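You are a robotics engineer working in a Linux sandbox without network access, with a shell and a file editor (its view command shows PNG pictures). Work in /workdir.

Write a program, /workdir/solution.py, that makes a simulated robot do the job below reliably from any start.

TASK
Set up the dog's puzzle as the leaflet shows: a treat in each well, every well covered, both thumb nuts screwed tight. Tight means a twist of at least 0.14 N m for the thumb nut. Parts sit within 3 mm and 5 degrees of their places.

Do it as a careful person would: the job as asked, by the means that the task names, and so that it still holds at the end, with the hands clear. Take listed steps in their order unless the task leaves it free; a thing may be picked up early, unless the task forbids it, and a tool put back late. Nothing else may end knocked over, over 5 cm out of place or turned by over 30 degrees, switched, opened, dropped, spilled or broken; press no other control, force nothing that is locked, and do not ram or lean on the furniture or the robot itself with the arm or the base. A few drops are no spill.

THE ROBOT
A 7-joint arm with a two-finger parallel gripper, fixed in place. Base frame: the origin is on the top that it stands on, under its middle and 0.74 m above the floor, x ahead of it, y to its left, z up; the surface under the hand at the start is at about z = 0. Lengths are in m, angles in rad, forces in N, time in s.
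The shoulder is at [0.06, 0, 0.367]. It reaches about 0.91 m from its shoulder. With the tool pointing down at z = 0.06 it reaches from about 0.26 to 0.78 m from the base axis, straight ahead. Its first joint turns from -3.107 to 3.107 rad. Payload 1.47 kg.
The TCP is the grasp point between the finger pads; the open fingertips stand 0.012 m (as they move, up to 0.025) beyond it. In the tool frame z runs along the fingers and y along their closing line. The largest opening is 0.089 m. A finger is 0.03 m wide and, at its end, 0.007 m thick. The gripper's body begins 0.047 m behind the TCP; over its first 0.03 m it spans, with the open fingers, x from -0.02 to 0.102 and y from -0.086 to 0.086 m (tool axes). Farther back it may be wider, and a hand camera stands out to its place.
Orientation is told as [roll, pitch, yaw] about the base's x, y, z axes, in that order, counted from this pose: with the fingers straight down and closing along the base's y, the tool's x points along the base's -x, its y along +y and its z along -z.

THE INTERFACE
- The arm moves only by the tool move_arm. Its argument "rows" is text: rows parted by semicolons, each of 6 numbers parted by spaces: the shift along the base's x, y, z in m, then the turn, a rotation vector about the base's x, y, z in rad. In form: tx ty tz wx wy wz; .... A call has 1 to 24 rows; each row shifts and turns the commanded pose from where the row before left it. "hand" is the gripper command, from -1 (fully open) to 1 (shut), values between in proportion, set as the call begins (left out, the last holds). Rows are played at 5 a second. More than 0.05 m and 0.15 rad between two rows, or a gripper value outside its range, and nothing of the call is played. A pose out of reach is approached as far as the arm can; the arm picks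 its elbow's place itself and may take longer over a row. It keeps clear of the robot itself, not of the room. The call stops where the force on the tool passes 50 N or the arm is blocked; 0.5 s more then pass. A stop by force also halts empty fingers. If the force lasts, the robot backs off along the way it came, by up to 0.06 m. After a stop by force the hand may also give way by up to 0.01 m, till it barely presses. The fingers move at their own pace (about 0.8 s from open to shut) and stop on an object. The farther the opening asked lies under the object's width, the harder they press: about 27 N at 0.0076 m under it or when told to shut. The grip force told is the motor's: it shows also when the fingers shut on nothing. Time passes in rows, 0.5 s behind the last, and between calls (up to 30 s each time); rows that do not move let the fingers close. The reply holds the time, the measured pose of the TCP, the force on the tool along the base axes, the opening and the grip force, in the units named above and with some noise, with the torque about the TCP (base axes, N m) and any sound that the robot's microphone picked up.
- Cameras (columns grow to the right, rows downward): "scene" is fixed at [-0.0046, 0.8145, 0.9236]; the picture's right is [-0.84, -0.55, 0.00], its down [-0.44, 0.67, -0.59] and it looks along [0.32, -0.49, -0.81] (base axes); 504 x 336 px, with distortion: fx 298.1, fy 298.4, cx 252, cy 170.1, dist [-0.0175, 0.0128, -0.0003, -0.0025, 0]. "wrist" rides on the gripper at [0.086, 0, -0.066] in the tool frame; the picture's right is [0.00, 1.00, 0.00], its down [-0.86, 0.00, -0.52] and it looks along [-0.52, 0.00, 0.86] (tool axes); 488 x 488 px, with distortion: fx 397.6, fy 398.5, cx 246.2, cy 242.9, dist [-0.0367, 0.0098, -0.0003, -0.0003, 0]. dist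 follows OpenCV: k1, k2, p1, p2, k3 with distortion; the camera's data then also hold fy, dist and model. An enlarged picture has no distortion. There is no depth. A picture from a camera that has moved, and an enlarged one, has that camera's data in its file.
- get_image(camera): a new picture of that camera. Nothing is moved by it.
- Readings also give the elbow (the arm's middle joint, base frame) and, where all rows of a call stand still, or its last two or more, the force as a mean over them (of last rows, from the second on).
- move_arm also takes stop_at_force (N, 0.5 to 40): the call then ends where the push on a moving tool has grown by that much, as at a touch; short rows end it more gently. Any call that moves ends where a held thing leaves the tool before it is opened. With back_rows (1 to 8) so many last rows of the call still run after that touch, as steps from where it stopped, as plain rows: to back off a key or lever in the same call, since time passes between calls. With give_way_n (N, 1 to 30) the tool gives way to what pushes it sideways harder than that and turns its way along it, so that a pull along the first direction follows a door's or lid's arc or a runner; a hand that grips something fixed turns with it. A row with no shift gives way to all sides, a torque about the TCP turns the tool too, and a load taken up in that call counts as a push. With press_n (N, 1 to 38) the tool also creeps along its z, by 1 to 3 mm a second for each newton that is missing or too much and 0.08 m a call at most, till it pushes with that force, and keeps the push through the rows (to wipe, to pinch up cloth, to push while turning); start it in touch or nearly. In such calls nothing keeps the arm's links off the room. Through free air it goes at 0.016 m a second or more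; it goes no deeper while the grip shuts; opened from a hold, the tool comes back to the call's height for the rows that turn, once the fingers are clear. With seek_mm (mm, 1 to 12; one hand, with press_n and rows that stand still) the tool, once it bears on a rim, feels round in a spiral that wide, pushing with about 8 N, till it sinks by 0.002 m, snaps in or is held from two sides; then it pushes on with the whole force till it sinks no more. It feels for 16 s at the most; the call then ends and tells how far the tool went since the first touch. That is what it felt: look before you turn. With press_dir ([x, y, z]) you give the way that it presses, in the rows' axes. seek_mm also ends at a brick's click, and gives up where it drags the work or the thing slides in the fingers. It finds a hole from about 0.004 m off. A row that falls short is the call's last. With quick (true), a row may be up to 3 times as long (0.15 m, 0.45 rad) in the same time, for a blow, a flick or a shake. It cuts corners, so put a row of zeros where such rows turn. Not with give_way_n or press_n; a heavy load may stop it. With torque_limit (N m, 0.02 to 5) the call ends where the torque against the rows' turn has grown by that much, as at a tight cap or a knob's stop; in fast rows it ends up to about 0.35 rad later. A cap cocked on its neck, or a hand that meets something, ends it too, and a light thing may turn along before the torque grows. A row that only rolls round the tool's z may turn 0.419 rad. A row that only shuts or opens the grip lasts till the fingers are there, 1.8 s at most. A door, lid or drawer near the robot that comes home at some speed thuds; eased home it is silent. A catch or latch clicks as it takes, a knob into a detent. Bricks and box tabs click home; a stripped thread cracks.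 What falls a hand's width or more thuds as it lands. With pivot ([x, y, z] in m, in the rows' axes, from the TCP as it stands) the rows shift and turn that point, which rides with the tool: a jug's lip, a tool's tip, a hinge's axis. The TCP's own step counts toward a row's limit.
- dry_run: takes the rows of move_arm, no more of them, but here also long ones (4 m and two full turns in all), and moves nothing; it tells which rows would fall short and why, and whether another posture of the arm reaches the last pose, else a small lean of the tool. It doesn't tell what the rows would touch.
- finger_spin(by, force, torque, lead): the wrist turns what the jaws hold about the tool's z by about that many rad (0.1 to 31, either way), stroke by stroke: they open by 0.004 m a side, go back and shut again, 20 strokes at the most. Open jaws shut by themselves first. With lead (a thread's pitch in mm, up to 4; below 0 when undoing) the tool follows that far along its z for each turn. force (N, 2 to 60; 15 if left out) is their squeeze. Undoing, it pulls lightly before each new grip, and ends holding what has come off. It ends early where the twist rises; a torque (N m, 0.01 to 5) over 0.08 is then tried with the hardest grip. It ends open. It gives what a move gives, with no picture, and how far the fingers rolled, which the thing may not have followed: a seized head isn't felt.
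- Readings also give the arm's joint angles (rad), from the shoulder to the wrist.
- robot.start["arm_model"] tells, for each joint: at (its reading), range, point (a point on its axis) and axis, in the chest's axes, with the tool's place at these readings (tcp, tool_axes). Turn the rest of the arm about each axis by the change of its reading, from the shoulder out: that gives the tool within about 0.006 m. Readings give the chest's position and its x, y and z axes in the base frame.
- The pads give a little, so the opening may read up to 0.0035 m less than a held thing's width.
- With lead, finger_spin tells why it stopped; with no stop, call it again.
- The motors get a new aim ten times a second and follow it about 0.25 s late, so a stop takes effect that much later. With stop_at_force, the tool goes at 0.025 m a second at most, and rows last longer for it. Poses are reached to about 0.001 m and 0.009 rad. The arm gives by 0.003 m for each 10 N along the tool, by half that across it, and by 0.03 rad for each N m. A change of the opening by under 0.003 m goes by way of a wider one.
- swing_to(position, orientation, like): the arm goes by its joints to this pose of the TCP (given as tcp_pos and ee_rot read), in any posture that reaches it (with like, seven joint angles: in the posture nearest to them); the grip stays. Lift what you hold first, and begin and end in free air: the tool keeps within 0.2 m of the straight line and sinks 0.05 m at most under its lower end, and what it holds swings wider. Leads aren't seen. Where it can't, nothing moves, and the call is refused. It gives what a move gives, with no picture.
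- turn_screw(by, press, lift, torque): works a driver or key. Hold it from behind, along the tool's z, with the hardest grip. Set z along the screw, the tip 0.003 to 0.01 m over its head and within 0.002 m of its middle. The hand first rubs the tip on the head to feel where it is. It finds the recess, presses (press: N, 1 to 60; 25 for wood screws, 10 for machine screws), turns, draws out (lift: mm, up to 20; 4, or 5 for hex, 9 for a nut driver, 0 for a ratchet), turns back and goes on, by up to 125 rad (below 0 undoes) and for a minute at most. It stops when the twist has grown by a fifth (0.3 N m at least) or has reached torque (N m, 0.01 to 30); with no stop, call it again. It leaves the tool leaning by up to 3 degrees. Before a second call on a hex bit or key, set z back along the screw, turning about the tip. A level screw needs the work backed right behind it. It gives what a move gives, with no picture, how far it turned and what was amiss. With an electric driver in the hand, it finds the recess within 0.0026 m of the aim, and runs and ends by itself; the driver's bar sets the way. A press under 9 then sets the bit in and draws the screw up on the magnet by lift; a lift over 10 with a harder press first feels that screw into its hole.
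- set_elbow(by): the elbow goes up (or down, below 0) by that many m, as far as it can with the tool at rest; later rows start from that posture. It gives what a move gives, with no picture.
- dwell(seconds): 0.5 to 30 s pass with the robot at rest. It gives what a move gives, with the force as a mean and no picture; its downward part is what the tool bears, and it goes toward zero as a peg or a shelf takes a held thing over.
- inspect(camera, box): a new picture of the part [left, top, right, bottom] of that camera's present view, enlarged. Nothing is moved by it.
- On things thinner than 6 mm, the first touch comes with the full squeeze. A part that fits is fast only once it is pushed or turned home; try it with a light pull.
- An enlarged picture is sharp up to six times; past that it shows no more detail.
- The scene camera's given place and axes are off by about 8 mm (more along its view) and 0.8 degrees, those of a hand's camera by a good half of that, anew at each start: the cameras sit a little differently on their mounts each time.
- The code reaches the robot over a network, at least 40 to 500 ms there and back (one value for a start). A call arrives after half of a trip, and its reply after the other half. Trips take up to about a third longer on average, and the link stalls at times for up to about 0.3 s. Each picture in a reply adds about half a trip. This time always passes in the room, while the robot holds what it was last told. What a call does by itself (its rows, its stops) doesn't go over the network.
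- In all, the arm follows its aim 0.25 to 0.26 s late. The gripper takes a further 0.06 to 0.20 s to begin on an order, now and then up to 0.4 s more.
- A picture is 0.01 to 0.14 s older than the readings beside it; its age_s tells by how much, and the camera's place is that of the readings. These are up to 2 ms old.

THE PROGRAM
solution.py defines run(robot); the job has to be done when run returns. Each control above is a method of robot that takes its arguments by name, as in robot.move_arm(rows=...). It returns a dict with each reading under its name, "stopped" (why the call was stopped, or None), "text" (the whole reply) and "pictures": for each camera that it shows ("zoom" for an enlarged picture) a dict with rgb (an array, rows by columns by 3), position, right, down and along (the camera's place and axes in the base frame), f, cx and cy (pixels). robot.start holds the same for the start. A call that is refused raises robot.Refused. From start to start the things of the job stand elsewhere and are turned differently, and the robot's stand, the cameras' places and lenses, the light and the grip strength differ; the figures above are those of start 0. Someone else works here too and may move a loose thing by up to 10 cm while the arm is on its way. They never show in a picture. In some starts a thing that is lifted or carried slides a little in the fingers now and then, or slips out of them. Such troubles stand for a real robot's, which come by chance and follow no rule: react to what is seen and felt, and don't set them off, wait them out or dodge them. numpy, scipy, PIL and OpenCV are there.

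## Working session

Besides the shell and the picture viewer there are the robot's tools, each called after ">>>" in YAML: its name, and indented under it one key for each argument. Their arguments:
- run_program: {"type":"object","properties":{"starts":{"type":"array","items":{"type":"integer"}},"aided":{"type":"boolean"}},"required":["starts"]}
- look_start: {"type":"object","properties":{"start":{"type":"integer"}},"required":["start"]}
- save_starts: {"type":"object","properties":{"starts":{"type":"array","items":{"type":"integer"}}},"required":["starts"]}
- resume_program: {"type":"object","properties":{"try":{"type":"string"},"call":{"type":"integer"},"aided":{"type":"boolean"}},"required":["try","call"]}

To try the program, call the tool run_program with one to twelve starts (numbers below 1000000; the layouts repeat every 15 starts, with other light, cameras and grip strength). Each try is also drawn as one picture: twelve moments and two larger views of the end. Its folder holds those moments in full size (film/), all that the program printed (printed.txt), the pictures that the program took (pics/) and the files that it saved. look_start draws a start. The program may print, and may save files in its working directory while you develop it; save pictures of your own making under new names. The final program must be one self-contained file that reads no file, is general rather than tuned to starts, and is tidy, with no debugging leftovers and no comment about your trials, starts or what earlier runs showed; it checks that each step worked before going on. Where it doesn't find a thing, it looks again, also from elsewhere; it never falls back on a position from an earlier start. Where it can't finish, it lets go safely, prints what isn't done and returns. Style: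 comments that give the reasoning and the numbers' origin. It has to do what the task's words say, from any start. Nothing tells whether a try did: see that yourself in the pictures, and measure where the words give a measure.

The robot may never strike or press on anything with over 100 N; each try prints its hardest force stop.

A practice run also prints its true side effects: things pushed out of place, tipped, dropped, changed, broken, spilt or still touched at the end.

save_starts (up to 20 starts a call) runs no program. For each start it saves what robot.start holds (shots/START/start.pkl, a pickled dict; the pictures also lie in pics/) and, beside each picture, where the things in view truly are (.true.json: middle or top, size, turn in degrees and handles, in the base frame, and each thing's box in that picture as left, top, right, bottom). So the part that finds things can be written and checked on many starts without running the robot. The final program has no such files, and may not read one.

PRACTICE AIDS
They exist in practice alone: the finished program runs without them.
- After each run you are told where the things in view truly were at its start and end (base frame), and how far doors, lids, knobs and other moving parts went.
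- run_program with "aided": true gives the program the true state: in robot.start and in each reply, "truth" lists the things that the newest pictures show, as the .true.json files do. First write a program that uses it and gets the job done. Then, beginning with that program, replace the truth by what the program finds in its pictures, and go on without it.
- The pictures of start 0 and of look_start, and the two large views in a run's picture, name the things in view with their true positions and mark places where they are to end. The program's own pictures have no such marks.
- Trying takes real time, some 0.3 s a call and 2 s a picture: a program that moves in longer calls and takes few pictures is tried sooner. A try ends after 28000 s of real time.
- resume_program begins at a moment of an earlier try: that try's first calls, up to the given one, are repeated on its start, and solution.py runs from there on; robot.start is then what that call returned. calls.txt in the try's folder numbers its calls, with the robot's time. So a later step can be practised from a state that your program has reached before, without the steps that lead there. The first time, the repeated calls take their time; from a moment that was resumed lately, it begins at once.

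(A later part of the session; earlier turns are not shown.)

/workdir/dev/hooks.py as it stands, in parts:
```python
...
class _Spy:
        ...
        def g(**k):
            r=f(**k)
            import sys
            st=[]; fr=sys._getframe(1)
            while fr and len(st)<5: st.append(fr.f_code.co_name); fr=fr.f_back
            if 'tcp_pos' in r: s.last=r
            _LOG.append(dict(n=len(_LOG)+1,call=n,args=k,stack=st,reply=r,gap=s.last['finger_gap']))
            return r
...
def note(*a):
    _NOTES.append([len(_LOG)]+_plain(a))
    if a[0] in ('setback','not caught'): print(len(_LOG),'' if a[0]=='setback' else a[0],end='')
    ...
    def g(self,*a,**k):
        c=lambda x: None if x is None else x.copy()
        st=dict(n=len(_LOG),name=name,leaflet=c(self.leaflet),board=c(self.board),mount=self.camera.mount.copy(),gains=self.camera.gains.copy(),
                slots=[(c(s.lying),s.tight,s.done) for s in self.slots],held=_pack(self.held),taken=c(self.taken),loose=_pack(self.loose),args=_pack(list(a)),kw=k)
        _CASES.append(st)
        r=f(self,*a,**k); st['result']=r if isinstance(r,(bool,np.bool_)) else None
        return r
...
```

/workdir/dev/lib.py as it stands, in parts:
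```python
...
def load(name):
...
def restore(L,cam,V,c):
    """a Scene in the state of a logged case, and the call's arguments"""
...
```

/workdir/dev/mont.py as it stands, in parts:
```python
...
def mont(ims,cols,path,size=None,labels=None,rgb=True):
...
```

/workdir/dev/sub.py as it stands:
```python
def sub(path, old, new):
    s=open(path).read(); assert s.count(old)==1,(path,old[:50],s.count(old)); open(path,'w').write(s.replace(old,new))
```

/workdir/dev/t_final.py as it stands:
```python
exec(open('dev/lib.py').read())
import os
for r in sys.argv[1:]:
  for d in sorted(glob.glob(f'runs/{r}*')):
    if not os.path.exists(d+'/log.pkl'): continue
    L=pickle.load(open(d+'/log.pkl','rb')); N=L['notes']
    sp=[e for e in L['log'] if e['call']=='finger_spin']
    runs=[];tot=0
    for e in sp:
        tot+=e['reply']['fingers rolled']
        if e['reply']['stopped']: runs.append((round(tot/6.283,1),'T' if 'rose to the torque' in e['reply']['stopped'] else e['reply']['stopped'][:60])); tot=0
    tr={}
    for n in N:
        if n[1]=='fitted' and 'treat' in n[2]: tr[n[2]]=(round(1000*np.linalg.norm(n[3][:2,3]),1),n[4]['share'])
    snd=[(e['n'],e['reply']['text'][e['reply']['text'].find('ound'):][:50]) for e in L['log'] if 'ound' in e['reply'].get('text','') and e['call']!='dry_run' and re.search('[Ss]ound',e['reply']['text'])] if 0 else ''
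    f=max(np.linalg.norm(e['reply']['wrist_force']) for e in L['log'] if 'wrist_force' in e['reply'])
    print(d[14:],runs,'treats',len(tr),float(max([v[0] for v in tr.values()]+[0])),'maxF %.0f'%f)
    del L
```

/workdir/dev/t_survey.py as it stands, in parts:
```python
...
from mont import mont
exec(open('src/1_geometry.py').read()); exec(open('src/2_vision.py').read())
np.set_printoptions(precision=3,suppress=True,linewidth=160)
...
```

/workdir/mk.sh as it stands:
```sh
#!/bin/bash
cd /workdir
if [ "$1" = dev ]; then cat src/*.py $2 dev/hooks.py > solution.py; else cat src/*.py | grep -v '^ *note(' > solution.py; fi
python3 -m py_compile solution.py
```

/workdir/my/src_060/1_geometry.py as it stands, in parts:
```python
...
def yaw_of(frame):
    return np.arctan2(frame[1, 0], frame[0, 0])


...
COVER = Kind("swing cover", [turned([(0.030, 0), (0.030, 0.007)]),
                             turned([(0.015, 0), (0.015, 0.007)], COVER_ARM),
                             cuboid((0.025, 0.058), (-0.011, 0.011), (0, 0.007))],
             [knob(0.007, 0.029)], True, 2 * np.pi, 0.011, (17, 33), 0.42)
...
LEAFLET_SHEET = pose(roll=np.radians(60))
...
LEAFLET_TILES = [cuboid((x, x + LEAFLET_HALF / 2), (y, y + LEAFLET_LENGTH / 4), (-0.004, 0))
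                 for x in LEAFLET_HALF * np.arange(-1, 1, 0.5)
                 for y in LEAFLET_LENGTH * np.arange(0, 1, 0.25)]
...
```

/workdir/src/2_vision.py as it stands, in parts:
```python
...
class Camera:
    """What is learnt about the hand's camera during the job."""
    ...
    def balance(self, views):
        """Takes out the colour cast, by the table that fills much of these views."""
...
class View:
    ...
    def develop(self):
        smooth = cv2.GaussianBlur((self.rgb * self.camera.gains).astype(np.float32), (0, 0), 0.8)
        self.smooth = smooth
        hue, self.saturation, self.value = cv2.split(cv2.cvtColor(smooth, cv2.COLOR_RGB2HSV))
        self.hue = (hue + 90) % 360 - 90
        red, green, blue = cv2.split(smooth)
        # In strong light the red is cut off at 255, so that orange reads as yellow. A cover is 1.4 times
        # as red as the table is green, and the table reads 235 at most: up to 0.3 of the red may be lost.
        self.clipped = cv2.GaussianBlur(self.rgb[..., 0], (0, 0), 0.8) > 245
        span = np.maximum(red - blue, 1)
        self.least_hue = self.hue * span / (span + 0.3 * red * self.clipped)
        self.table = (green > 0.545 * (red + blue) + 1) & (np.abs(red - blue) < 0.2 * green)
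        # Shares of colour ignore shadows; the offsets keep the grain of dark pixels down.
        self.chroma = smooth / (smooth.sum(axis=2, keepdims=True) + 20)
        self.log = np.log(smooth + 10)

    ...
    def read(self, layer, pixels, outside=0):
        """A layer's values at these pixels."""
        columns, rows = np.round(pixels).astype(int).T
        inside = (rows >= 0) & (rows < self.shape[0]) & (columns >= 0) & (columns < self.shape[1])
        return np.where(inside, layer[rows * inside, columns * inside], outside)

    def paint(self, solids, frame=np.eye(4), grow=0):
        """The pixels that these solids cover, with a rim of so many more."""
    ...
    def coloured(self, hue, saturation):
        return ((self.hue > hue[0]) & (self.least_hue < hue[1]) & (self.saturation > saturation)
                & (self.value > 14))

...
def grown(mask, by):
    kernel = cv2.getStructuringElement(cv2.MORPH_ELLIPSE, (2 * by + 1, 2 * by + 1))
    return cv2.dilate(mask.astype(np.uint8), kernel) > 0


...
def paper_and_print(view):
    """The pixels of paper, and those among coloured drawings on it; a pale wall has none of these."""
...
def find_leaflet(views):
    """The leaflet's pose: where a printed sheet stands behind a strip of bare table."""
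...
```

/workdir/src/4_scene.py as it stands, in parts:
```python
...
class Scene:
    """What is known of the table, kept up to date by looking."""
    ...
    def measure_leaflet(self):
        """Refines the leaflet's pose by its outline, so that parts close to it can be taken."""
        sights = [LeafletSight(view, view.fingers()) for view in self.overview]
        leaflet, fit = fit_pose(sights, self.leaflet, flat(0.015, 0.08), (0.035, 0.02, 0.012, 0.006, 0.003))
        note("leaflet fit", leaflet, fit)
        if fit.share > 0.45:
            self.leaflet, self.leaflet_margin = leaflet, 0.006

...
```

```bash
cd /workdir && python3 - <<'E'
exec(open('dev/sub.py').read())
sub('src/2_vision.py','''A cover is 1.4 times
        # as red as the table is green, and the table reads 235 at most: up to 0.3 of the red may be lost.''','''A cover is 1.5 times
        # as red as the table is green; on a table that reads 220, the true red is thus more by 0.3.''')
E
python3 dev/t_over.py my/src_060 165 058_start375
cat > dev/x.py <<'E'
exec(open('dev/lib.py').read())
L,cam,V=load('058_start375'); ims=[]
print([ (n[1],(1000*n[2][:2,3]).round().tolist(),round(np.degrees(yaw_of(n[2])),1)) for n in L['notes'] if n[1].startswith('leaflet')])
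good=cam.mount.copy()
for k in (1,1.1,1.15,1.19,1.25,1.3):
    vs=[V[n] for n in list(V)[:5]]
    for v in vs: v.rgb=np.clip(v.rgb*float(k),0,255).astype(np.uint8)
    cam.mount=Camera(L['start']).mount; cam.balance(vs); lf,score=find_leaflet(vs); cam.mount=good
    sc=Scene.__new__(Scene); sc.leaflet=lf; sc.overview=vs; sc.leaflet_margin=0.016; sc.measure_leaflet()
    print(k,1000*lf[:2,3],round(np.degrees(yaw_of(lf)),1),round(score,2),'->',1000*sc.leaflet[:2,3],round(np.degrees(yaw_of(sc.leaflet)),1),sc.leaflet_margin)
    if k==1.19:
        for v in vs[:4]:
            im=v.rgb.copy(); m=v.paint(LEAFLET_TILES,lf@LEAFLET_SHEET); im[grown(m,2)&~m]=(255,0,0); p,q=paper_and_print(v); im[p]//=np.array([1,1,2],np.uint8); ims.append(im)
c=[c for c in L['cases'] if c['n']==323 and c['name']=='notice'][0]
sc,(v,)=restore(L,cam,V,c); v.rgb=np.clip(v.rgb*1.19,0,255).astype(np.uint8); v.develop()
im=v.rgb.copy(); im[v.coloured(COVER.hue,COVER.saturation)]//=np.array([1,3,1],np.uint8); ims+=[im]
mont(ims,5,'my/show.png',size=300)
E
python3 dev/x.py
```

```text
058_start375 k 1.19 leaflet 43 mm 1.1/1.2 board 1 147 cases; ['323:spot swing']
[('leaflet', [534.0, 375.0], np.float64(-89.4)), ('leaflet fit', [526.0, 376.0], np.float64(-90.2))]
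1 [533.7 375.1] -89.4 1.22 -> [525.7 376.1] -90.2 0.006
1.1 [533.7 375.1] -89.9 1.22 -> [525.7 376.1] -90.2 0.006
1.15 [535.7 345.1] -91.6 1.15 -> [525.7 376.1] -90.2 0.006
1.19 [535.7 375.1] -90.7 1.23 -> [525.7 376.1] -90.2 0.006
1.25 [535.7 375.1] -90.7 1.23 -> [525.7 376.1] -90.2 0.006
1.3 [535.7 377.1] -90.2 1.23 -> [525.7 376.1] -90.2 0.006
```

View /workdir/my/show.png

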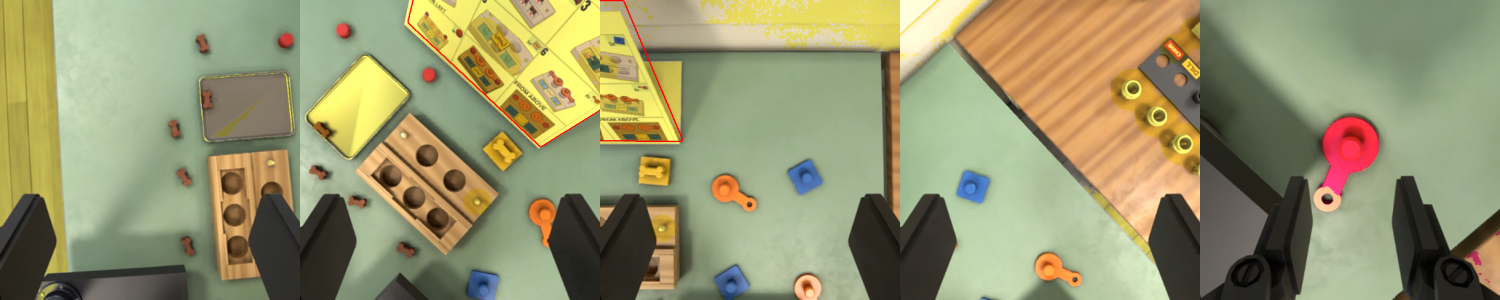

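>>> save_starts:
  starts: [6020,6021,6022,6023,6024,6025,6026,6027,6028,6029,6030,6031,6032,6033,6034,6035,6036,6037,6038,6039]

```text
shots/6020: start.pkl, pics/000_scene.true.json, pics/000_wrist.true.json
shots/6021: start.pkl, pics/000_scene.true.json, pics/000_wrist.true.json
shots/6022: start.pkl, pics/000_scene.true.json, pics/000_wrist.true.json
shots/6023: start.pkl, pics/000_scene.true.json, pics/000_wrist.true.json
shots/6024: start.pkl, pics/000_scene.true.json, pics/000_wrist.true.json
shots/6025: start.pkl, pics/000_scene.true.json, pics/000_wrist.true.json
shots/6026: start.pkl, pics/000_scene.true.json, pics/000_wrist.true.json
shots/6027: start.pkl, pics/000_scene.true.json, pics/000_wrist.true.json
shots/6028: start.pkl, pics/000_scene.true.json, pics/000_wrist.true.json
shots/6029: start.pkl, pics/000_scene.true.json, pics/000_wrist.true.json
shots/6030: start.pkl, pics/000_scene.true.json, pics/000_wrist.true.json
shots/6031: start.pkl, pics/000_scene.true.json, pics/000_wrist.true.json
shots/6032: start.pkl, pics/000_scene.true.json, pics/000_wrist.true.json
shots/6033: start.pkl, pics/000_scene.true.json, pics/000_wrist.true.json
shots/6034: start.pkl, pics/000_scene.true.json, pics/000_wrist.true.json
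shots/6035: start.pkl, pics/000_scene.true.json, pics/000_wrist.true.json
shots/6036: start.pkl, pics/000_scene.true.json, pics/000_wrist.true.json
shots/6037: start.pkl, pics/000_scene.true.json, pics/000_wrist.true.json
shots/6038: start.pkl, pics/000_scene.true.json, pics/000_wrist.true.json
shots/6039: start.pkl, pics/000_scene.true.json, pics/000_wrist.true.json
```

>>> save_starts:
  starts: [6040,6041,6042,6043,6044,6045,6046,6047,6048,6049,6050,6051,6052,6053,6054,6055,6056,6057,6058,6059]

```text
shots/6040: start.pkl, pics/000_scene.true.json, pics/000_wrist.true.json
shots/6041: start.pkl, pics/000_scene.true.json, pics/000_wrist.true.json
shots/6042: start.pkl, pics/000_scene.true.json, pics/000_wrist.true.json
shots/6043: start.pkl, pics/000_scene.true.json, pics/000_wrist.true.json
shots/6044: start.pkl, pics/000_scene.true.json, pics/000_wrist.true.json
shots/6045: start.pkl, pics/000_scene.true.json, pics/000_wrist.true.json
shots/6046: start.pkl, pics/000_scene.true.json, pics/000_wrist.true.json
shots/6047: start.pkl, pics/000_scene.true.json, pics/000_wrist.true.json
shots/6048: start.pkl, pics/000_scene.true.json, pics/000_wrist.true.json
shots/6049: start.pkl, pics/000_scene.true.json, pics/000_wrist.true.json
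shots/6050: start.pkl, pics/000_scene.true.json, pics/000_wrist.true.json
shots/6051: start.pkl, pics/000_scene.true.json, pics/000_wrist.true.json
shots/6052: start.pkl, pics/000_scene.true.json, pics/000_wrist.true.json
shots/6053: start.pkl, pics/000_scene.true.json, pics/000_wrist.true.json
shots/6054: start.pkl, pics/000_scene.true.json, pics/000_wrist.true.json
shots/6055: start.pkl, pics/000_scene.true.json, pics/000_wrist.true.json
shots/6056: start.pkl, pics/000_scene.true.json, pics/000_wrist.true.json
shots/6057: start.pkl, pics/000_scene.true.json, pics/000_wrist.true.json
shots/6058: start.pkl, pics/000_scene.true.json, pics/000_wrist.true.json
shots/6059: start.pkl, pics/000_scene.true.json, pics/000_wrist.true.json
```

>>> save_starts:
  starts: [6060,6061,6062,6063,6064,6065,6066,6067,6068,6069,6070,6071,6072,6073,6074,6075,6076,6077,6078,6079]

```text
shots/6060: start.pkl, pics/000_scene.true.json, pics/000_wrist.true.json
shots/6061: start.pkl, pics/000_scene.true.json, pics/000_wrist.true.json
shots/6062: start.pkl, pics/000_scene.true.json, pics/000_wrist.true.json
shots/6063: start.pkl, pics/000_scene.true.json, pics/000_wrist.true.json
shots/6064: start.pkl, pics/000_scene.true.json, pics/000_wrist.true.json
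shots/6065: start.pkl, pics/000_scene.true.json, pics/000_wrist.true.json
shots/6066: start.pkl, pics/000_scene.true.json, pics/000_wrist.true.json
shots/6067: start.pkl, pics/000_scene.true.json, pics/000_wrist.true.json
shots/6068: start.pkl, pics/000_scene.true.json, pics/000_wrist.true.json
shots/6069: start.pkl, pics/000_scene.true.json, pics/000_wrist.true.json
shots/6070: start.pkl, pics/000_scene.true.json, pics/000_wrist.true.json
shots/6071: start.pkl, pics/000_scene.true.json, pics/000_wrist.true.json
shots/6072: start.pkl, pics/000_scene.true.json, pics/000_wrist.true.json
shots/6073: start.pkl, pics/000_scene.true.json, pics/000_wrist.true.json
shots/6074: start.pkl, pics/000_scene.true.json, pics/000_wrist.true.json
shots/6075: start.pkl, pics/000_scene.true.json, pics/000_wrist.true.json
shots/6076: start.pkl, pics/000_scene.true.json, pics/000_wrist.true.json
shots/6077: start.pkl, pics/000_scene.true.json, pics/000_wrist.true.json
shots/6078: start.pkl, pics/000_scene.true.json, pics/000_wrist.true.json
shots/6079: start.pkl, pics/000_scene.true.json, pics/000_wrist.true.json
```

>>> save_starts:
  starts: [6080,6081,6082,6083,6084,6085,6086,6087,6088,6089,6090,6091,6092,6093,6094,6095,6096,6097,6098,6099]

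```text
shots/6080: start.pkl, pics/000_scene.true.json, pics/000_wrist.true.json
shots/6081: start.pkl, pics/000_scene.true.json, pics/000_wrist.true.json
shots/6082: start.pkl, pics/000_scene.true.json, pics/000_wrist.true.json
shots/6083: start.pkl, pics/000_scene.true.json, pics/000_wrist.true.json
shots/6084: start.pkl, pics/000_scene.true.json, pics/000_wrist.true.json
shots/6085: start.pkl, pics/000_scene.true.json, pics/000_wrist.true.json
shots/6086: start.pkl, pics/000_scene.true.json, pics/000_wrist.true.json
shots/6087: start.pkl, pics/000_scene.true.json, pics/000_wrist.true.json
shots/6088: start.pkl, pics/000_scene.true.json, pics/000_wrist.true.json
shots/6089: start.pkl, pics/000_scene.true.json, pics/000_wrist.true.json
shots/6090: start.pkl, pics/000_scene.true.json, pics/000_wrist.true.json
shots/6091: start.pkl, pics/000_scene.true.json, pics/000_wrist.true.json
shots/6092: start.pkl, pics/000_scene.true.json, pics/000_wrist.true.json
shots/6093: start.pkl, pics/000_scene.true.json, pics/000_wrist.true.json
shots/6094: start.pkl, pics/000_scene.true.json, pics/000_wrist.true.json
shots/6095: start.pkl, pics/000_scene.true.json, pics/000_wrist.true.json
shots/6096: start.pkl, pics/000_scene.true.json, pics/000_wrist.true.json
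shots/6097: start.pkl, pics/000_scene.true.json, pics/000_wrist.true.json
shots/6098: start.pkl, pics/000_scene.true.json, pics/000_wrist.true.json
shots/6099: start.pkl, pics/000_scene.true.json, pics/000_wrist.true.json
```

>>> save_starts:
  starts: [6100,6101,6102,6103,6104,6105,6106,6107,6108,6109,6110,6111,6112,6113,6114,6115,6116,6117,6118,6119]

```text
shots/6100: start.pkl, pics/000_scene.true.json, pics/000_wrist.true.json
shots/6101: start.pkl, pics/000_scene.true.json, pics/000_wrist.true.json
shots/6102: start.pkl, pics/000_scene.true.json, pics/000_wrist.true.json
shots/6103: start.pkl, pics/000_scene.true.json, pics/000_wrist.true.json
shots/6104: start.pkl, pics/000_scene.true.json, pics/000_wrist.true.json
shots/6105: start.pkl, pics/000_scene.true.json, pics/000_wrist.true.json
shots/6106: start.pkl, pics/000_scene.true.json, pics/000_wrist.true.json
shots/6107: start.pkl, pics/000_scene.true.json, pics/000_wrist.true.json
shots/6108: start.pkl, pics/000_scene.true.json, pics/000_wrist.true.json
shots/6109: start.pkl, pics/000_scene.true.json, pics/000_wrist.true.json
shots/6110: start.pkl, pics/000_scene.true.json, pics/000_wrist.true.json
shots/6111: start.pkl, pics/000_scene.true.json, pics/000_wrist.true.json
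shots/6112: start.pkl, pics/000_scene.true.json, pics/000_wrist.true.json
shots/6113: start.pkl, pics/000_scene.true.json, pics/000_wrist.true.json
shots/6114: start.pkl, pics/000_scene.true.json, pics/000_wrist.true.json
shots/6115: start.pkl, pics/000_scene.true.json, pics/000_wrist.true.json
shots/6116: start.pkl, pics/000_scene.true.json, pics/000_wrist.true.json
shots/6117: start.pkl, pics/000_scene.true.json, pics/000_wrist.true.json
shots/6118: start.pkl, pics/000_scene.true.json, pics/000_wrist.true.json
shots/6119: start.pkl, pics/000_scene.true.json, pics/000_wrist.true.json
```

```bash
cd /workdir && cat > dev/t_extreme.py <<'E'
import glob,cv2,numpy as np
rows=[]
for d in sorted(glob.glob('shots/6???')):
    im=cv2.imread(d+'/pics/000_wrist.png').astype(np.float32); sm=cv2.GaussianBlur(im,(0,0),2); b,g,r=cv2.split(sm)
    t=(g>0.545*(r+b))&(g>0.98*r)&(g>30); t=cv2.erode(t.astype(np.uint8),np.ones((9,9),np.uint8))>0
    if t.sum()<500: print(d,'no table'); continue
    rows.append((int(d[6:]),np.percentile(g[t],75),np.median(r[t]/g[t]),np.median(b[t]/g[t]),(im-sm)[t].std()/np.median(g[t])))
A=np.array(rows)
for i,n in enumerate(('bright','red','blue','grain'),1):
    o=A[np.argsort(A[:,i])]; f=lambda o:[(int(x[0]),round(float(x[i]),3 if i>1 else 0)) for x in o]
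    print(n,'low',f(o[:3]),'median',round(np.median(A[:,i]),3),'high',f(o[-(7 if i==1 else 3):]))
E
python3 dev/t_extreme.py; ./mk.sh dev
```

```text
bright low [(6075, 98.0), (6092, 101.0), (6030, 103.0)] median 134.028 high [(6006, 168.0), (6023, 168.0), (6093, 169.0), (6031, 170.0), (6041, 177.0), (6087, 189.0), (6073, 189.0)]
red low [(6083, 0.771), (6057, 0.773), (6024, 0.785)] median 0.854 high [(6026, 0.911), (6046, 0.931), (6043, 0.931)]
blue low [(6000, 0.748), (6047, 0.75), (6029, 0.755)] median 0.82 high [(6103, 0.898), (6058, 0.9), (6034, 0.902)]
grain low [(6077, 0.006), (6054, 0.006), (6099, 0.006)] median 0.009 high [(6013, 0.016), (6030, 0.017), (6115, 0.018)]
```

>>> run_program:
  starts: [2024,6073,6087,6041,6075,6083,6043,6000,6034,6115]
  aided: false

```text
start 2024: the program ran to its end; ended at 1018 s after 451 calls; force stops 0; side effects: none; picture: runs/068_start2024/film.png
truly, at the start (base frame, m): puzzle board middle [0.297, -0.307, 0.025], turned -90.0 degrees; bone treat middle [0.448, -0.279, 0.008], turned 137.0 degrees; bone treat middle [0.276, -0.015, 0.012], turned -72.0 degrees; bone treat middle [0.457, -0.118, 0.008], turned -56.0 degrees; bone treat middle [0.372, -0.086, 0.012], turned -154.0 degrees; bone treat middle [0.35, 0.081, 0.008], turned -36.0 degrees; puzzle slider middle [0.298, -0.689, 0.014], turned -149.0 degrees; swing cover middle [0.079, -0.586, 0.015], turned 18.0 degrees; puzzle slider middle [0.228, -0.529, 0.014], turned 6.0 degrees; swing cover middle [0.466, -0.563, 0.015], turned 46.0 degrees; bone block middle [0.446, -0.404, 0.016], turned 11.0 degrees; thumb nut middle [0.281, 0.129, 0.008], turned -93.0 degrees; thumb nut middle [0.468, 0.108, 0.008], turned 168.0 degrees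; treat tray middle [0.287, -0.062, 0.005], turned -83.0 degrees
truly, at the end (base frame, m): puzzle board middle [0.296, -0.308, 0.025], turned -90.0 degrees; puzzle slider middle [0.253, -0.376, 0.046], turned -90.0 degrees; swing cover middle [0.337, -0.372, 0.047], turned 90.0 degrees; puzzle slider middle [0.253, -0.24, 0.046], turned 90.0 degrees; swing cover middle [0.338, -0.242, 0.047], turned -90.0 degrees; bone block middle [0.253, -0.308, 0.048], turned -90.0 degrees; thumb nut middle [0.337, -0.413, 0.049], turned -105.0 degrees; thumb nut middle [0.338, -0.203, 0.049], turned -155.0 degrees; treat tray middle [0.289, -0.065, 0.005], turned -84.0 degrees; dog puzzle leaflet middle [0.615, -0.224, 0.133], turned -92.0 degrees
The puzzle is set up.

start 6073: the program ran to its end; ended at 1055 s after 455 calls; force stops 0; side effects: none; picture: runs/068_start6073/film.png
truly, at the start (base frame, m): puzzle board middle [0.35, 0.25, 0.025], turned 0.0 degrees; bone treat middle [0.398, 0.079, 0.008], turned 42.0 degrees; bone treat middle [0.27, 0.04, 0.008], turned 172.0 degrees; bone treat middle [0.052, 0.308, 0.012], turned 43.0 degrees; bone treat middle [0.323, 0.375, 0.008], turned -141.0 degrees; bone treat middle [0.156, 0.391, 0.008], turned -131.0 degrees; puzzle slider middle [0.539, 0.074, 0.014], turned 148.0 degrees; swing cover middle [0.706, 0.206, 0.015], turned -46.0 degrees; puzzle slider middle [0.556, 0.221, 0.014], turned 21.0 degrees; swing cover middle [0.789, 0.381, 0.015], turned 23.0 degrees; bone block middle [0.591, 0.35, 0.016], turned 48.0 degrees; thumb nut middle [0.235, 0.387, 0.008], turned -44.0 degrees; thumb nut middle [0.034, 0.467, 0.008], turned 43.0 degrees
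truly, at the end (base frame, m): puzzle board middle [0.349, 0.249, 0.025], turned 0.0 degrees; puzzle slider middle [0.417, 0.206, 0.046], turned -180.0 degrees; swing cover middle [0.285, 0.29, 0.047], turned 0.0 degrees; puzzle slider middle [0.281, 0.205, 0.046], turned 0.0 degrees; swing cover middle [0.415, 0.291, 0.047], turned -180.0 degrees; bone block middle [0.35, 0.207, 0.048], turned 0.0 degrees; thumb nut middle [0.244, 0.29, 0.049], turned 60.0 degrees; thumb nut middle [0.454, 0.291, 0.049], turned 86.0 degrees; treat tray middle [0.076, 0.281, 0.005], turned -13.0 degrees; dog puzzle leaflet middle [0.299, 0.55, 0.133], turned 4.0 degrees
The puzzle is set up.

start 6087: the program ran to its end; ended at 1134 s after 493 calls; force stops 0; side effects: none; picture: runs/068_start6087/film.png
truly, at the start (base frame, m): puzzle board middle [0.443, -0.145, 0.025], turned 41.0 degrees; bone treat middle [0.294, 0.033, 0.012], turned 116.0 degrees; bone treat middle [0.368, 0.084, 0.008], turned 170.0 degrees; bone treat middle [0.176, -0.159, 0.008], turned 180.0 degrees; bone treat middle [0.291, -0.303, 0.008], turned 143.0 degrees; bone treat middle [0.179, 0.119, 0.008], turned -46.0 degrees; puzzle slider middle [0.496, -0.389, 0.014], turned 51.0 degrees; swing cover middle [0.572, -0.53, 0.015], turned -87.0 degrees; puzzle slider middle [0.605, -0.352, 0.014], turned 15.0 degrees; swing cover middle [0.755, -0.322, 0.015], turned 15.0 degrees; bone block middle [0.641, -0.189, 0.016], turned -165.0 degrees; thumb nut middle [0.419, 0.032, 0.008], turned -15.0 degrees; thumb nut middle [0.362, 0.162, 0.008], turned -52.0 degrees; treat tray middle [0.251, -0.032, 0.005], turned -45.0 degrees
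truly, at the end (base frame, m): puzzle board middle [0.443, -0.145, 0.025], turned 41.0 degrees; puzzle slider middle [0.419, -0.223, 0.046], turned 41.0 degrees; swing cover middle [0.366, -0.156, 0.047], turned 41.0 degrees; puzzle slider middle [0.522, -0.133, 0.046], turned 41.0 degrees; swing cover middle [0.465, -0.071, 0.047], turned -138.0 degrees; bone block middle [0.471, -0.177, 0.048], turned -139.0 degrees; thumb nut middle [0.336, -0.183, 0.049], turned 30.0 degrees; thumb nut middle [0.494, -0.045, 0.049], turned 64.0 degrees; treat tray middle [0.251, -0.032, 0.005], turned -45.0 degrees; dog puzzle leaflet middle [0.617, 0.056, 0.133], turned -45.0 degrees
The puzzle is set up.

start 6041: the program ran to its end; ended at 1106 s after 505 calls; force stops 0; side effects: none; picture: runs/068_start6041/film.png
truly, at the start (base frame, m): puzzle board middle [0.436, 0.342, 0.025], turned 92.0 degrees; bone treat middle [0.127, 0.229, 0.012], turned 171.0 degrees; bone treat middle [0.27, 0.131, 0.008], turned 146.0 degrees; bone treat middle [0.274, 0.324, 0.008], turned -179.0 degrees; bone treat middle [0.284, 0.396, 0.008], turned 147.0 degrees; puzzle slider middle [0.595, 0.085, 0.014], turned 71.0 degrees; swing cover middle [0.738, 0.161, 0.015], turned -154.0 degrees; puzzle slider middle [0.624, 0.302, 0.014], turned 98.0 degrees; swing cover middle [0.729, 0.452, 0.015], turned -163.0 degrees; bone block middle [0.582, 0.43, 0.016], turned 75.0 degrees; thumb nut middle [-0.06, 0.365, 0.008], turned 126.0 degrees; thumb nut middle [0.155, 0.439, 0.008], turned 105.0 degrees
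truly, at the end (base frame, m): puzzle board middle [0.435, 0.341, 0.025], turned 92.0 degrees; puzzle slider middle [0.476, 0.41, 0.046], turned 92.0 degrees; swing cover middle [0.391, 0.404, 0.047], turned -87.0 degrees; puzzle slider middle [0.48, 0.275, 0.046], turned 92.0 degrees; swing cover middle [0.395, 0.275, 0.047], turned 92.0 degrees; bone block middle [0.477, 0.343, 0.048], turned 92.0 degrees; thumb nut middle [0.389, 0.444, 0.049], turned 159.0 degrees; thumb nut middle [0.396, 0.235, 0.049], turned 138.0 degrees; dog puzzle leaflet middle [0.377, 0.605, 0.133], turned -2.0 degrees; treat tray middle [0.104, 0.251, 0.005], turned 12.0 degrees
173 Setback: the slider has been moved.
The puzzle is set up.

start 6075: the program ran to its end; ended at 1189 s after 517 calls; force stops 0; side effects: none; picture: runs/068_start6075/film.png
truly, at the start (base frame, m): puzzle board middle [0.3, 0.297, 0.025], turned -89.0 degrees; bone treat middle [0.223, 0.683, 0.008], turned 106.0 degrees; bone treat middle [0.155, 0.23, 0.008], turned 106.0 degrees; bone treat middle [0.222, 0.552, 0.012], turned 90.0 degrees; bone treat middle [0.157, 0.383, 0.008], turned -61.0 degrees; bone treat middle [0.144, 0.493, 0.008], turned 103.0 degrees; puzzle slider middle [0.449, -0.118, 0.014], turned 28.0 degrees; swing cover middle [0.179, -0.131, 0.015], turned 22.0 degrees; puzzle slider middle [0.212, 0.048, 0.014], turned 122.0 degrees; swing cover middle [0.411, 0.042, 0.015], turned 57.0 degrees; bone block middle [0.463, 0.222, 0.016], turned -95.0 degrees; thumb nut middle [0.418, 0.679, 0.008], turned -134.0 degrees; thumb nut middle [0.476, 0.461, 0.008], turned -92.0 degrees; dog puzzle leaflet middle [0.621, 0.376, 0.133], turned -90.0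 degrees; treat tray middle [0.313, 0.533, 0.005], turned -90.0 degrees
truly, at the end (base frame, m): puzzle board middle [0.299, 0.296, 0.025], turned -90.0 degrees; puzzle slider middle [0.255, 0.228, 0.046], turned 90.0 degrees; swing cover middle [0.341, 0.231, 0.047], turned 89.0 degrees; puzzle slider middle [0.256, 0.362, 0.046], turned 91.0 degrees; swing cover middle [0.341, 0.361, 0.047], turned -89.0 degrees; bone block middle [0.256, 0.296, 0.048], turned -90.0 degrees; thumb nut middle [0.341, 0.191, 0.049], turned -83.0 degrees; thumb nut middle [0.34, 0.401, 0.049], turned -18.0 degrees; treat tray middle [0.313, 0.533, 0.005], turned -90.0 degrees; dog puzzle leaflet middle [0.621, 0.376, 0.133], turned -90.0 degrees
73 Setback: the arm fell short.
273 Setback: the bone block has been moved.
The puzzle is set up.

start 6083: the program ran to its end; ended at 1191 s after 486 calls; force stops 0; side effects: none; picture: runs/068_start6083/film.png
truly, at the start (base frame, m): puzzle board middle [0.325, -0.278, 0.025], turned -91.0 degrees; bone treat middle [0.304, -0.065, 0.012], turned -159.0 degrees; bone treat middle [0.103, -0.228, 0.008], turned 119.0 degrees; bone treat middle [0.466, 0.096, 0.008], turned -117.0 degrees; bone treat middle [0.385, 0.001, 0.012], turned -78.0 degrees; bone treat middle [0.452, -0.168, 0.008], turned -78.0 degrees; puzzle slider middle [0.473, -0.327, 0.014], turned 63.0 degrees; swing cover middle [0.063, -0.491, 0.015], turned -2.0 degrees; puzzle slider middle [0.231, -0.592, 0.014], turned 176.0 degrees; swing cover middle [0.426, -0.639, 0.015], turned -18.0 degrees; bone block middle [0.574, -0.532, 0.016], turned 5.0 degrees; thumb nut middle [0.459, -0.005, 0.008], turned 162.0 degrees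; thumb nut middle [0.288, 0.088, 0.008], turned -5.0 degrees; dog puzzle leaflet middle [0.624, -0.25, 0.133], turned -90.0 degrees; treat tray middle [0.305, -0.05, 0.005], turned -90.0 degrees
truly, at the end (base frame, m): puzzle board middle [0.324, -0.278, 0.025], turned -91.0 degrees; puzzle slider middle [0.282, -0.21, 0.046], turned 90.0 degrees; swing cover middle [0.366, -0.343, 0.047], turned 90.0 degrees; puzzle slider middle [0.281, -0.344, 0.046], turned -91.0 degrees; swing cover middle [0.367, -0.213, 0.047], turned -91.0 degrees; bone block middle [0.281, -0.278, 0.048], turned -91.0 degrees; thumb nut middle [0.367, -0.173, 0.049], turned -152.0 degrees; thumb nut middle [0.365, -0.383, 0.049], turned 12.0 degrees; treat tray middle [0.305, -0.05, 0.005], turned -90.0 degrees; dog puzzle leaflet middle [0.624, -0.25, 0.133], turned -90.0 degrees
The puzzle is set up.

start 6043: the program ran to its end; ended at 1060 s after 439 calls; force stops 0; side effects: none; picture: runs/068_start6043/film.png
truly, at the start (base frame, m): puzzle board middle [0.35, 0.25, 0.025], turned 0.0 degrees; bone treat middle [0.398, 0.079, 0.008], turned 42.0 degrees; bone treat middle [0.27, 0.04, 0.008], turned 172.0 degrees; bone treat middle [0.052, 0.308, 0.012], turned 43.0 degrees; bone treat middle [0.323, 0.375, 0.008], turned -141.0 degrees; bone treat middle [0.156, 0.391, 0.008], turned -131.0 degrees; puzzle slider middle [0.539, 0.074, 0.014], turned 148.0 degrees; swing cover middle [0.706, 0.206, 0.015], turned -46.0 degrees; puzzle slider middle [0.556, 0.221, 0.014], turned 21.0 degrees; swing cover middle [0.789, 0.381, 0.015], turned 23.0 degrees; bone block middle [0.591, 0.35, 0.016], turned 48.0 degrees; thumb nut middle [0.235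, 0.387, 0.008], turned -44.0 degrees; thumb nut middle [0.034, 0.467, 0.008], turned 43.0 degrees
truly, at the end (base frame, m): puzzle board middle [0.35, 0.249, 0.025], turned 0.0 degrees; puzzle slider middle [0.418, 0.206, 0.046], turned 180.0 degrees; swing cover middle [0.286, 0.291, 0.047], turned 0.0 degrees; puzzle slider middle [0.282, 0.206, 0.046], turned 0.0 degrees; swing cover middle [0.415, 0.292, 0.047], turned 180.0 degrees; bone block middle [0.351, 0.207, 0.048], turned 0.0 degrees; thumb nut middle [0.245, 0.291, 0.049], turned 31.0 degrees; thumb nut middle [0.455, 0.291, 0.049], turned 87.0 degrees; treat tray middle [0.076, 0.281, 0.005], turned -13.0 degrees; dog puzzle leaflet middle [0.299, 0.55, 0.133], turned 4.0 degrees
The puzzle is set up.

start 6000: the program ran to its end; ended at 1151 s after 505 calls; force stops 0; side effects: none; picture: runs/068_start6000/film.png
truly, at the start (base frame, m): puzzle board middle [0.301, 0.297, 0.025], turned -89.0 degrees; bone treat middle [0.224, 0.683, 0.008], turned 106.0 degrees; bone treat middle [0.155, 0.23, 0.008], turned 106.0 degrees; bone treat middle [0.222, 0.552, 0.012], turned 90.0 degrees; bone treat middle [0.158, 0.383, 0.008], turned -61.0 degrees; bone treat middle [0.144, 0.493, 0.008], turned 103.0 degrees; puzzle slider middle [0.449, -0.118, 0.014], turned 28.0 degrees; swing cover middle [0.179, -0.131, 0.015], turned 22.0 degrees; puzzle slider middle [0.212, 0.048, 0.014], turned 122.0 degrees; swing cover middle [0.411, 0.042, 0.015], turned 57.0 degrees; bone block middle [0.463, 0.222, 0.016], turned -95.0 degrees; thumb nut middle [0.418, 0.679, 0.008], turned -134.0 degrees; thumb nut middle [0.477, 0.461, 0.008], turned -92.0 degrees; dog puzzle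 leaflet middle [0.621, 0.376, 0.133], turned -90.0 degrees; treat tray middle [0.313, 0.533, 0.005], turned -90.0 degrees
truly, at the end (base frame, m): puzzle board middle [0.301, 0.297, 0.025], turned -89.0 degrees; puzzle slider middle [0.259, 0.228, 0.046], turned 91.0 degrees; swing cover middle [0.342, 0.233, 0.047], turned 92.0 degrees; puzzle slider middle [0.257, 0.363, 0.046], turned 91.0 degrees; swing cover middle [0.341, 0.362, 0.047], turned -89.0 degrees; bone block middle [0.257, 0.297, 0.048], turned -89.0 degrees; thumb nut middle [0.344, 0.192, 0.049], turned -80.0 degrees; thumb nut middle [0.341, 0.402, 0.049], turned -17.0 degrees; treat tray middle [0.313, 0.533, 0.005], turned -90.0 degrees; dog puzzle leaflet middle [0.621, 0.376, 0.133], turned -90.0 degrees
112 Setback: the arm fell short.
262 Setback: the bone block has been moved.
The puzzle is set up.

start 6034: the program ran to its end; ended at 1195 s after 560 calls; force stops 0; side effects: none; picture: runs/068_start6034/film.png
truly, at the start (base frame, m): puzzle board middle [0.431, 0.123, 0.025], turned -40.0 degrees; bone treat middle [0.593, 0.009, 0.008], turned 46.0 degrees; bone treat middle [0.337, -0.043, 0.008], turned 67.0 degrees; bone treat middle [0.61, 0.263, 0.012], turned 137.0 degrees; bone treat middle [0.642, 0.052, 0.008], turned -106.0 degrees; bone treat middle [0.385, -0.12, 0.008], turned -108.0 degrees; puzzle slider middle [0.175, 0.108, 0.014], turned -7.0 degrees; swing cover middle [0.142, -0.15, 0.015], turned -146.0 degrees; puzzle slider middle [0.247, 0.002, 0.014], turned 79.0 degrees; swing cover middle [0.181, -0.281, 0.015], turned 108.0 degrees; bone block middle [0.29, -0.164, 0.016], turned -114.0 degrees; thumb nut middle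 [0.737, 0.355, 0.008], turned -124.0 degrees; thumb nut middle [0.783, 0.322, 0.008], turned -61.0 degrees; dog puzzle leaflet middle [0.681, -0.112, 0.133], turned -135.0 degrees
truly, at the end (base frame, m): puzzle board middle [0.43, 0.12, 0.025], turned -41.0 degrees; puzzle slider middle [0.453, 0.044, 0.046], turned -41.0 degrees; swing cover middle [0.506, 0.109, 0.047], turned 140.0 degrees; puzzle slider middle [0.351, 0.132, 0.046], turned 139.0 degrees; swing cover middle [0.408, 0.194, 0.047], turned -42.0 degrees; bone block middle [0.403, 0.088, 0.048], turned -41.0 degrees; thumb nut middle [0.378, 0.221, 0.049], turned 7.0 degrees; thumb nut middle [0.537, 0.084, 0.049], turned 6.0 degrees; treat tray middle [0.589, 0.283, 0.005], turned -139.0 degrees; dog puzzle leaflet middle [0.681, -0.112, 0.133], turned -135.0 degrees
287 Setback: the bone block met something over the board.
The puzzle is set up.

start 6115: the program ran to its end; ended at 1217 s after 520 calls; force stops 0; side effects: none; picture: runs/068_start6115/film.png
truly, at the start (base frame, m): puzzle board middle [0.328, 0.301, 0.025], turned -7.0 degrees; bone treat middle [0.188, 0.123, 0.008], turned -164.0 degrees; bone treat middle [0.268, 0.439, 0.008], turned 22.0 degrees; bone treat middle [0.195, 0.485, 0.008], turned -83.0 degrees; bone treat middle [0.016, 0.377, 0.012], turned -124.0 degrees; puzzle slider middle [0.524, 0.121, 0.014], turned 84.0 degrees; swing cover middle [0.722, 0.18, 0.015], turned 48.0 degrees; puzzle slider middle [0.388, 0.106, 0.014], turned 39.0 degrees; swing cover middle [0.709, 0.394, 0.015], turned 18.0 degrees; bone block middle [0.585, 0.367, 0.016], turned -55.0 degrees; thumb nut middle [-0.02, 0.516, 0.008], turned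 61.0 degrees; thumb nut middle [0.065, 0.477, 0.008], turned 43.0 degrees; dog puzzle leaflet middle [0.25, 0.624, 0.133], turned 0.0 degrees
truly, at the end (base frame, m): puzzle board middle [0.328, 0.301, 0.025], turned -7.0 degrees; puzzle slider middle [0.391, 0.25, 0.046], turned 173.0 degrees; swing cover middle [0.398, 0.334, 0.047], turned 173.0 degrees; puzzle slider middle [0.255, 0.267, 0.046], turned -7.0 degrees; swing cover middle [0.268, 0.35, 0.047], turned -8.0 degrees; bone block middle [0.323, 0.259, 0.048], turned -7.0 degrees; thumb nut middle [0.438, 0.329, 0.049], turned 86.0 degrees; thumb nut middle [0.229, 0.356, 0.049], turned 58.0 degrees; treat tray middle [0.05, 0.305, 0.005], turned 0.0 degrees; dog puzzle leaflet middle [0.25, 0.624, 0.133], turned 0.0 degrees
270 Setback: the place of the bone block cannot be reached.
291 Setback: the fingers missed the bone block.
The puzzle is set up.
```

```bash
cd /workdir && ./mk.sh && python3 dev/lint.py; python3 dev/t_final.py 068; python3 dev/show.py 068_start6034 279 288 | cut -c1-170; python3 dev/show.py 068_start6034 283 287 -c -q | cut -c1-200; echo; python3 dev/show.py 068_start6115 250 275 | cut -c1-170; python3 dev/show.py 068_start6115 262 273 -c -q | cut -c1-200; echo; python3 dev/show.py 068_start6075 70 78 -c | cut -c1-200; python3 dev/show.py 068_start6000 109 116 -c | cut -c1-200
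```

```text
2024 [(5.7, 'T'), (5.7, 'T')] treats 5 0.9 maxF 4
6000 [(5.7, 'T'), (5.8, 'T')] treats 5 1.7 maxF 4
6034 [(5.8, 'T'), (5.8, 'T')] treats 5 2.0 maxF 5
6041 [(5.8, 'T'), (5.8, 'T')] treats 5 0.6 maxF 4
6043 [(5.7, 'T'), (5.8, 'T')] treats 5 1.4 maxF 7
6073 [(5.8, 'T'), (5.8, 'T')] treats 5 1.9 maxF 5
6075 [(5.7, 'T'), (5.7, 'T')] treats 5 1.9 maxF 6
6083 [(5.8, 'T'), (5.8, 'T')] treats 5 1.4 maxF 6
6087 [(5.7, 'T'), (5.7, 'T')] treats 5 0.6 maxF 5
6115 [(5.7, 'T'), (5.7, 'T')] treats 5 2.0 maxF 3
280 closed 0.0258 0.026 22.3 [-0.2 0.7 0.5]
282 elbow [-1.3  0.1  0.6  2.9 -0.3  0.2  1.6] [-1.3  0.1  0.6  2.9 -0.3  0.2  1.6] [-0.4 -0.5  0.4] None
285 held bone block [-0.2  0.2 38.7][-0.1  0.2 -0.1] s0.97/m0.41 [-1.   0.  39.8][-0.1  0.1 -0.2]
285 track [430.7 122.2   1.1][  0.   -0.  -40.5] s0.99/m0.28
287 setback the bone block met something over the board
288 elbow [-0.8  0.2  1.   2.6 -0.4  0.4  1.3] [-0.3  0.1  0.6  2.7 -0.2  0.4  1.1] [0.7 0.4 0.6] None
283 dry_run ['go', 'travel', 'bring'] {'rows': 22} every row is in reach   
284 move_arm ['go', 'travel', 'bring'] {'rows': 23} [403.9  88.8 115.3] [0.9, 0.6, -0.3] 0.0258 
285 get_image ['_picture', 'bring', 'put_lid'] {'camera': 'wrist'} taken   
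286 move_arm ['line', 'touch', 'bring'] {'rows': 7, 'stop_at_force': 3.0} [405.2  89.7  88.6] [0.0, -0.2, 0.3] 0.0258 stopped in row 7: the force on the tool changed by as much as was asked; the com
287 move_arm ['line', 'bring', 'put_lid'] {'rows': 2} [403.9  89.6 115.8] [0.3, 0.1, -0.6] 0.0258 

253 pushed [67.3  0.   0. ] [-0.3  0.5  0.8] [-0.3 0 -0.5] None
256 track [328.1 300.8   0.8][ 0.  -0.  -7.5] s0.99/m0.47
256 fitted right slider [ 0.3  0.  -0. ][ 0.  -0.  -0.1] s0.73/m0.73 0.7703
257 elbow [ 2.6 -0.6 -2.   2.4 -0.9  0.7 -0.2] [ 2.8 -0.4 -2.3  2.4 -0.6  0.6 -0.3] [ 0.8 -0.8  0.6] None
260 rim 0.9892
260 measure bone block [584.7 366.9   0. ][ -0.   0. 125.] [s1.0/m0.1]
261 elbow [ 2.9 -0.9 -2.2  1.7 -0.6  0.7 -0.6] [ 3.  -0.8 -2.4  1.8 -0.4  0.6 -0.7] [-2.  -1.7  1.7] None
264 grip bone block [-0. -0. 39.][180.   0. 180.] True
265 rim 1
265 measure bone block [583.7 368.4   0. ][ -0.  -0. 125.] [s0.77/m0.58]
268 closed 0.026 0.026 28.5 [-0.2 -0.4 0.1]
270 elbow [ 3.  -1.4 -1.9  1.3 -1.3  1.3  2.1] [ 3.  -1.4 -1.9  1.3 -1.3  1.3  2.1] [-0.1 -0.  -0.8] None
270 setback the place of the bone block cannot be reached
274 held bone block [-1.7  0.2 38.3][-0.1  0.5 -0.2] s1.0/m0.17 [-1.7  0.  39.1][-0.1 -0.1 -0.3]
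262 dry_run ['go', 'travel', 'reach_for'] {'rows': 24} every row is in reach   
263 move_arm ['go', 'travel', 'reach_for'] {'rows': 24, 'hand': 0.05405405405405417} [585.3 366.9  89.1] [0.4, -0.6, -0.7] 0.0416 
264 move_arm ['go', 'travel', 'reach_for'] {'rows': 6} [585.  366.1  83.9] [0.7, 0.2, 0.2] 0.0416 
265 get_image ['_picture', 'pick', 'fetch'] {'camera': 'wrist'} taken   
266 move_arm ['line', 'pick', 'fetch'] {'rows': 1} [583.9 368.5  83.9] [0.4, -0.7, 0.6] 0.0416 
267 move_arm ['line', 'touch', 'pick'] {'rows': 15, 'stop_at_force': 3.0} [585.4 367.4  38.8] [0.1, 0.6, 0.1] 0.0416 
268 move_arm ['pick', 'fetch', 'fill'] {'rows': 1, 'hand': 1.0} [585.3 367.5  39.1] [-0.2, -0.4, 0.1] 0.026 
269 move_arm ['line', 'pick', 'fetch'] {'rows': 4} [583.6 368.3  83.2] [-0.4, -0.3, -0.4] 0.026 
270 set_elbow ['travel', 'bring', 'put_lid'] {'by': 0.3} [583.5 368.3  83.1] [0.7, -0.2, -0.4] 0.026 
271 dry_run ['go', 'travel', 'set_down'] {'rows': 24} every row is in reach   
272 move_arm ['go', 'travel', 'set_down'] {'rows': 24} [564.8 244.4  89.8] [0.5, 0.8, -0.1] 0.026 
273 move_arm ['go', 'travel', 'set_down'] {'rows': 2} [565.9 244.6  89.8] [-0.5, -0.3, -0.5] 0.026 

70 grip treat [-0.  -0.  31.4][180.   0. -90.] False
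71 rim 1
71 measure treat [154.8 230.2   0. ][  0.   -0.  105.9] [s0.94/m0.55]
73 setback the arm fell short
74 elbow [-0.3  0.6  1.1  2.8 -1.6  0.5  2. ] [ 0.9  0.3  0.   2.9 -1.  -0.   1.7] [0.  0.1 0. ] None
78 rim 1
78 measure treat [155.  230.1   0. ][  0.   -0.  105.9] [s1.0/m0.32]
70 move_arm ['go', 'travel', 'reach_for'] {'rows': 12} [154.7 230.7  76.2] [-0.2, -0.7, -0.6] 0.0541 
71 get_image ['_picture', 'pick', 'fetch'] {'camera': 'wrist'} taken   
72 move_arm ['line', 'pick', 'fetch'] {'rows': 1} [154.7 230.7  76.2] [0.0, -0.9, -0.7] 0.0541 
73 move_arm ['line', 'touch', 'pick'] {'rows': 15, 'stop_at_force': 3.0} [154.8 230.   48.3] [-0.4, 0.3, -0.7] 0.0541 
74 set_elbow ['travel', 'look_at', 'examine'] {'by': 0.3} [154.8 230.1  48.3] [0.9, -0.1, 0.3] 0.0541 
75 dry_run ['go', 'travel', 'look_at'] {'rows': 24} every row is in reach   
76 move_arm ['go', 'travel', 'look_at'] {'rows': 24} [160.4 225.6 168.2] [0.2, 1.0, 0.2] 0.0541 
77 move_arm ['go', 'travel', 'look_at'] {'rows': 7} [160.2 224.5 173.6] [-0.9, -0.2, -0.7] 0.0541 
78 get_image ['_picture', 'look_at', 'examine'] {'camera': 'wrist'} taken   
109 grip treat [-0.  -0.  31.4][180.   0. -90.] False
110 rim 1
110 measure treat [154.9 230.1  -0. ][  0.   0. 106.] [s0.97/m0.41]
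112 setback the arm fell short
116 rim 1
116 measure treat [154.4 230.4  -0. ][ -0.    0.  105.3] [s1.0/m0.3]
109 move_arm ['go', 'travel', 'reach_for'] {'rows': 13} [155.9 230.8  78.4] [-1.0, -1.0, 0.5] 0.0539 
110 get_image ['_picture', 'pick', 'fetch'] {'camera': 'wrist'} taken   
111 move_arm ['line', 'pick', 'fetch'] {'rows': 1} [155.2 230.3  77.5] [0.2, -0.1, -0.8] 0.0539 
112 move_arm ['line', 'touch', 'pick'] {'rows': 16, 'stop_at_force': 3.0} [155.9 229.3  46.1] [-0.6, 0.1, -1.2] 0.0539 
113 dry_run ['go', 'travel', 'look_at'] {'rows': 24} every row is in reach   
114 move_arm ['go', 'travel', 'look_at'] {'rows': 24} [159.5 226.  168. ] [0.1, 0.2, -1.3] 0.0539 
115 move_arm ['go', 'travel', 'look_at'] {'rows': 7} [160.3 225.  174. ] [-0.5, -0.5, -0.2] 0.0539 
116 get_image ['_picture', 'look_at', 'examine'] {'camera': 'wrist'} taken   
```

```bash
cd /workdir && ./mk.sh && python3 dev/lint.py; diff my/final_060.py solution.py; grep -c "note(\|pickle\|truth" solution.py; awk 'length>120' solution.py | wc -l; cp solution.py my/final_069.py; md5sum solution.py
```

```text
391a392,396
>         # In strong light the red is cut off at 255, so that orange reads as yellow. A cover is 1.5 times
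>         # as red as the table is green; on a table that reads 220, the true red is thus more by 0.3.
>         self.clipped = cv2.GaussianBlur(self.rgb[..., 0], (0, 0), 0.8) > 245
>         span = np.maximum(red - blue, 1)
>         self.least_hue = self.hue * span / (span + 0.3 * red * self.clipped)
443c448
<         return ((self.hue > hue[0]) & (self.hue < hue[1]) & (self.saturation > saturation)
---
>         return ((self.hue > hue[0]) & (self.least_hue < hue[1]) & (self.saturation > saturation)
744c749,750
<     return {TREAT: not strong and light < 1.35, COVER: strong or light > 1}.get(kind, True)
---
>     aglare = light > 1 or view.clipped[patch].mean() > 0.5
>     return {TREAT: not strong and light < 1.35, COVER: strong or aglare}.get(kind, True)
1495c1501,1503
<         own = view.coloured(kind.hue, kind.saturation) & ~view.coloured(WOOD_HUE, 0)
---
>         # With its red cut off a cover has the hue of wood, so then only the board counts as that.
>         wood = view.coloured(WOOD_HUE, 0) & (~view.clipped | view.paint(BOARD_SOLIDS, self.board, 4))
>         own = view.coloured(kind.hue, kind.saturation) & ~wood
0
0
04acbd9217193266068c9e5bf182ada5  solution.py
```

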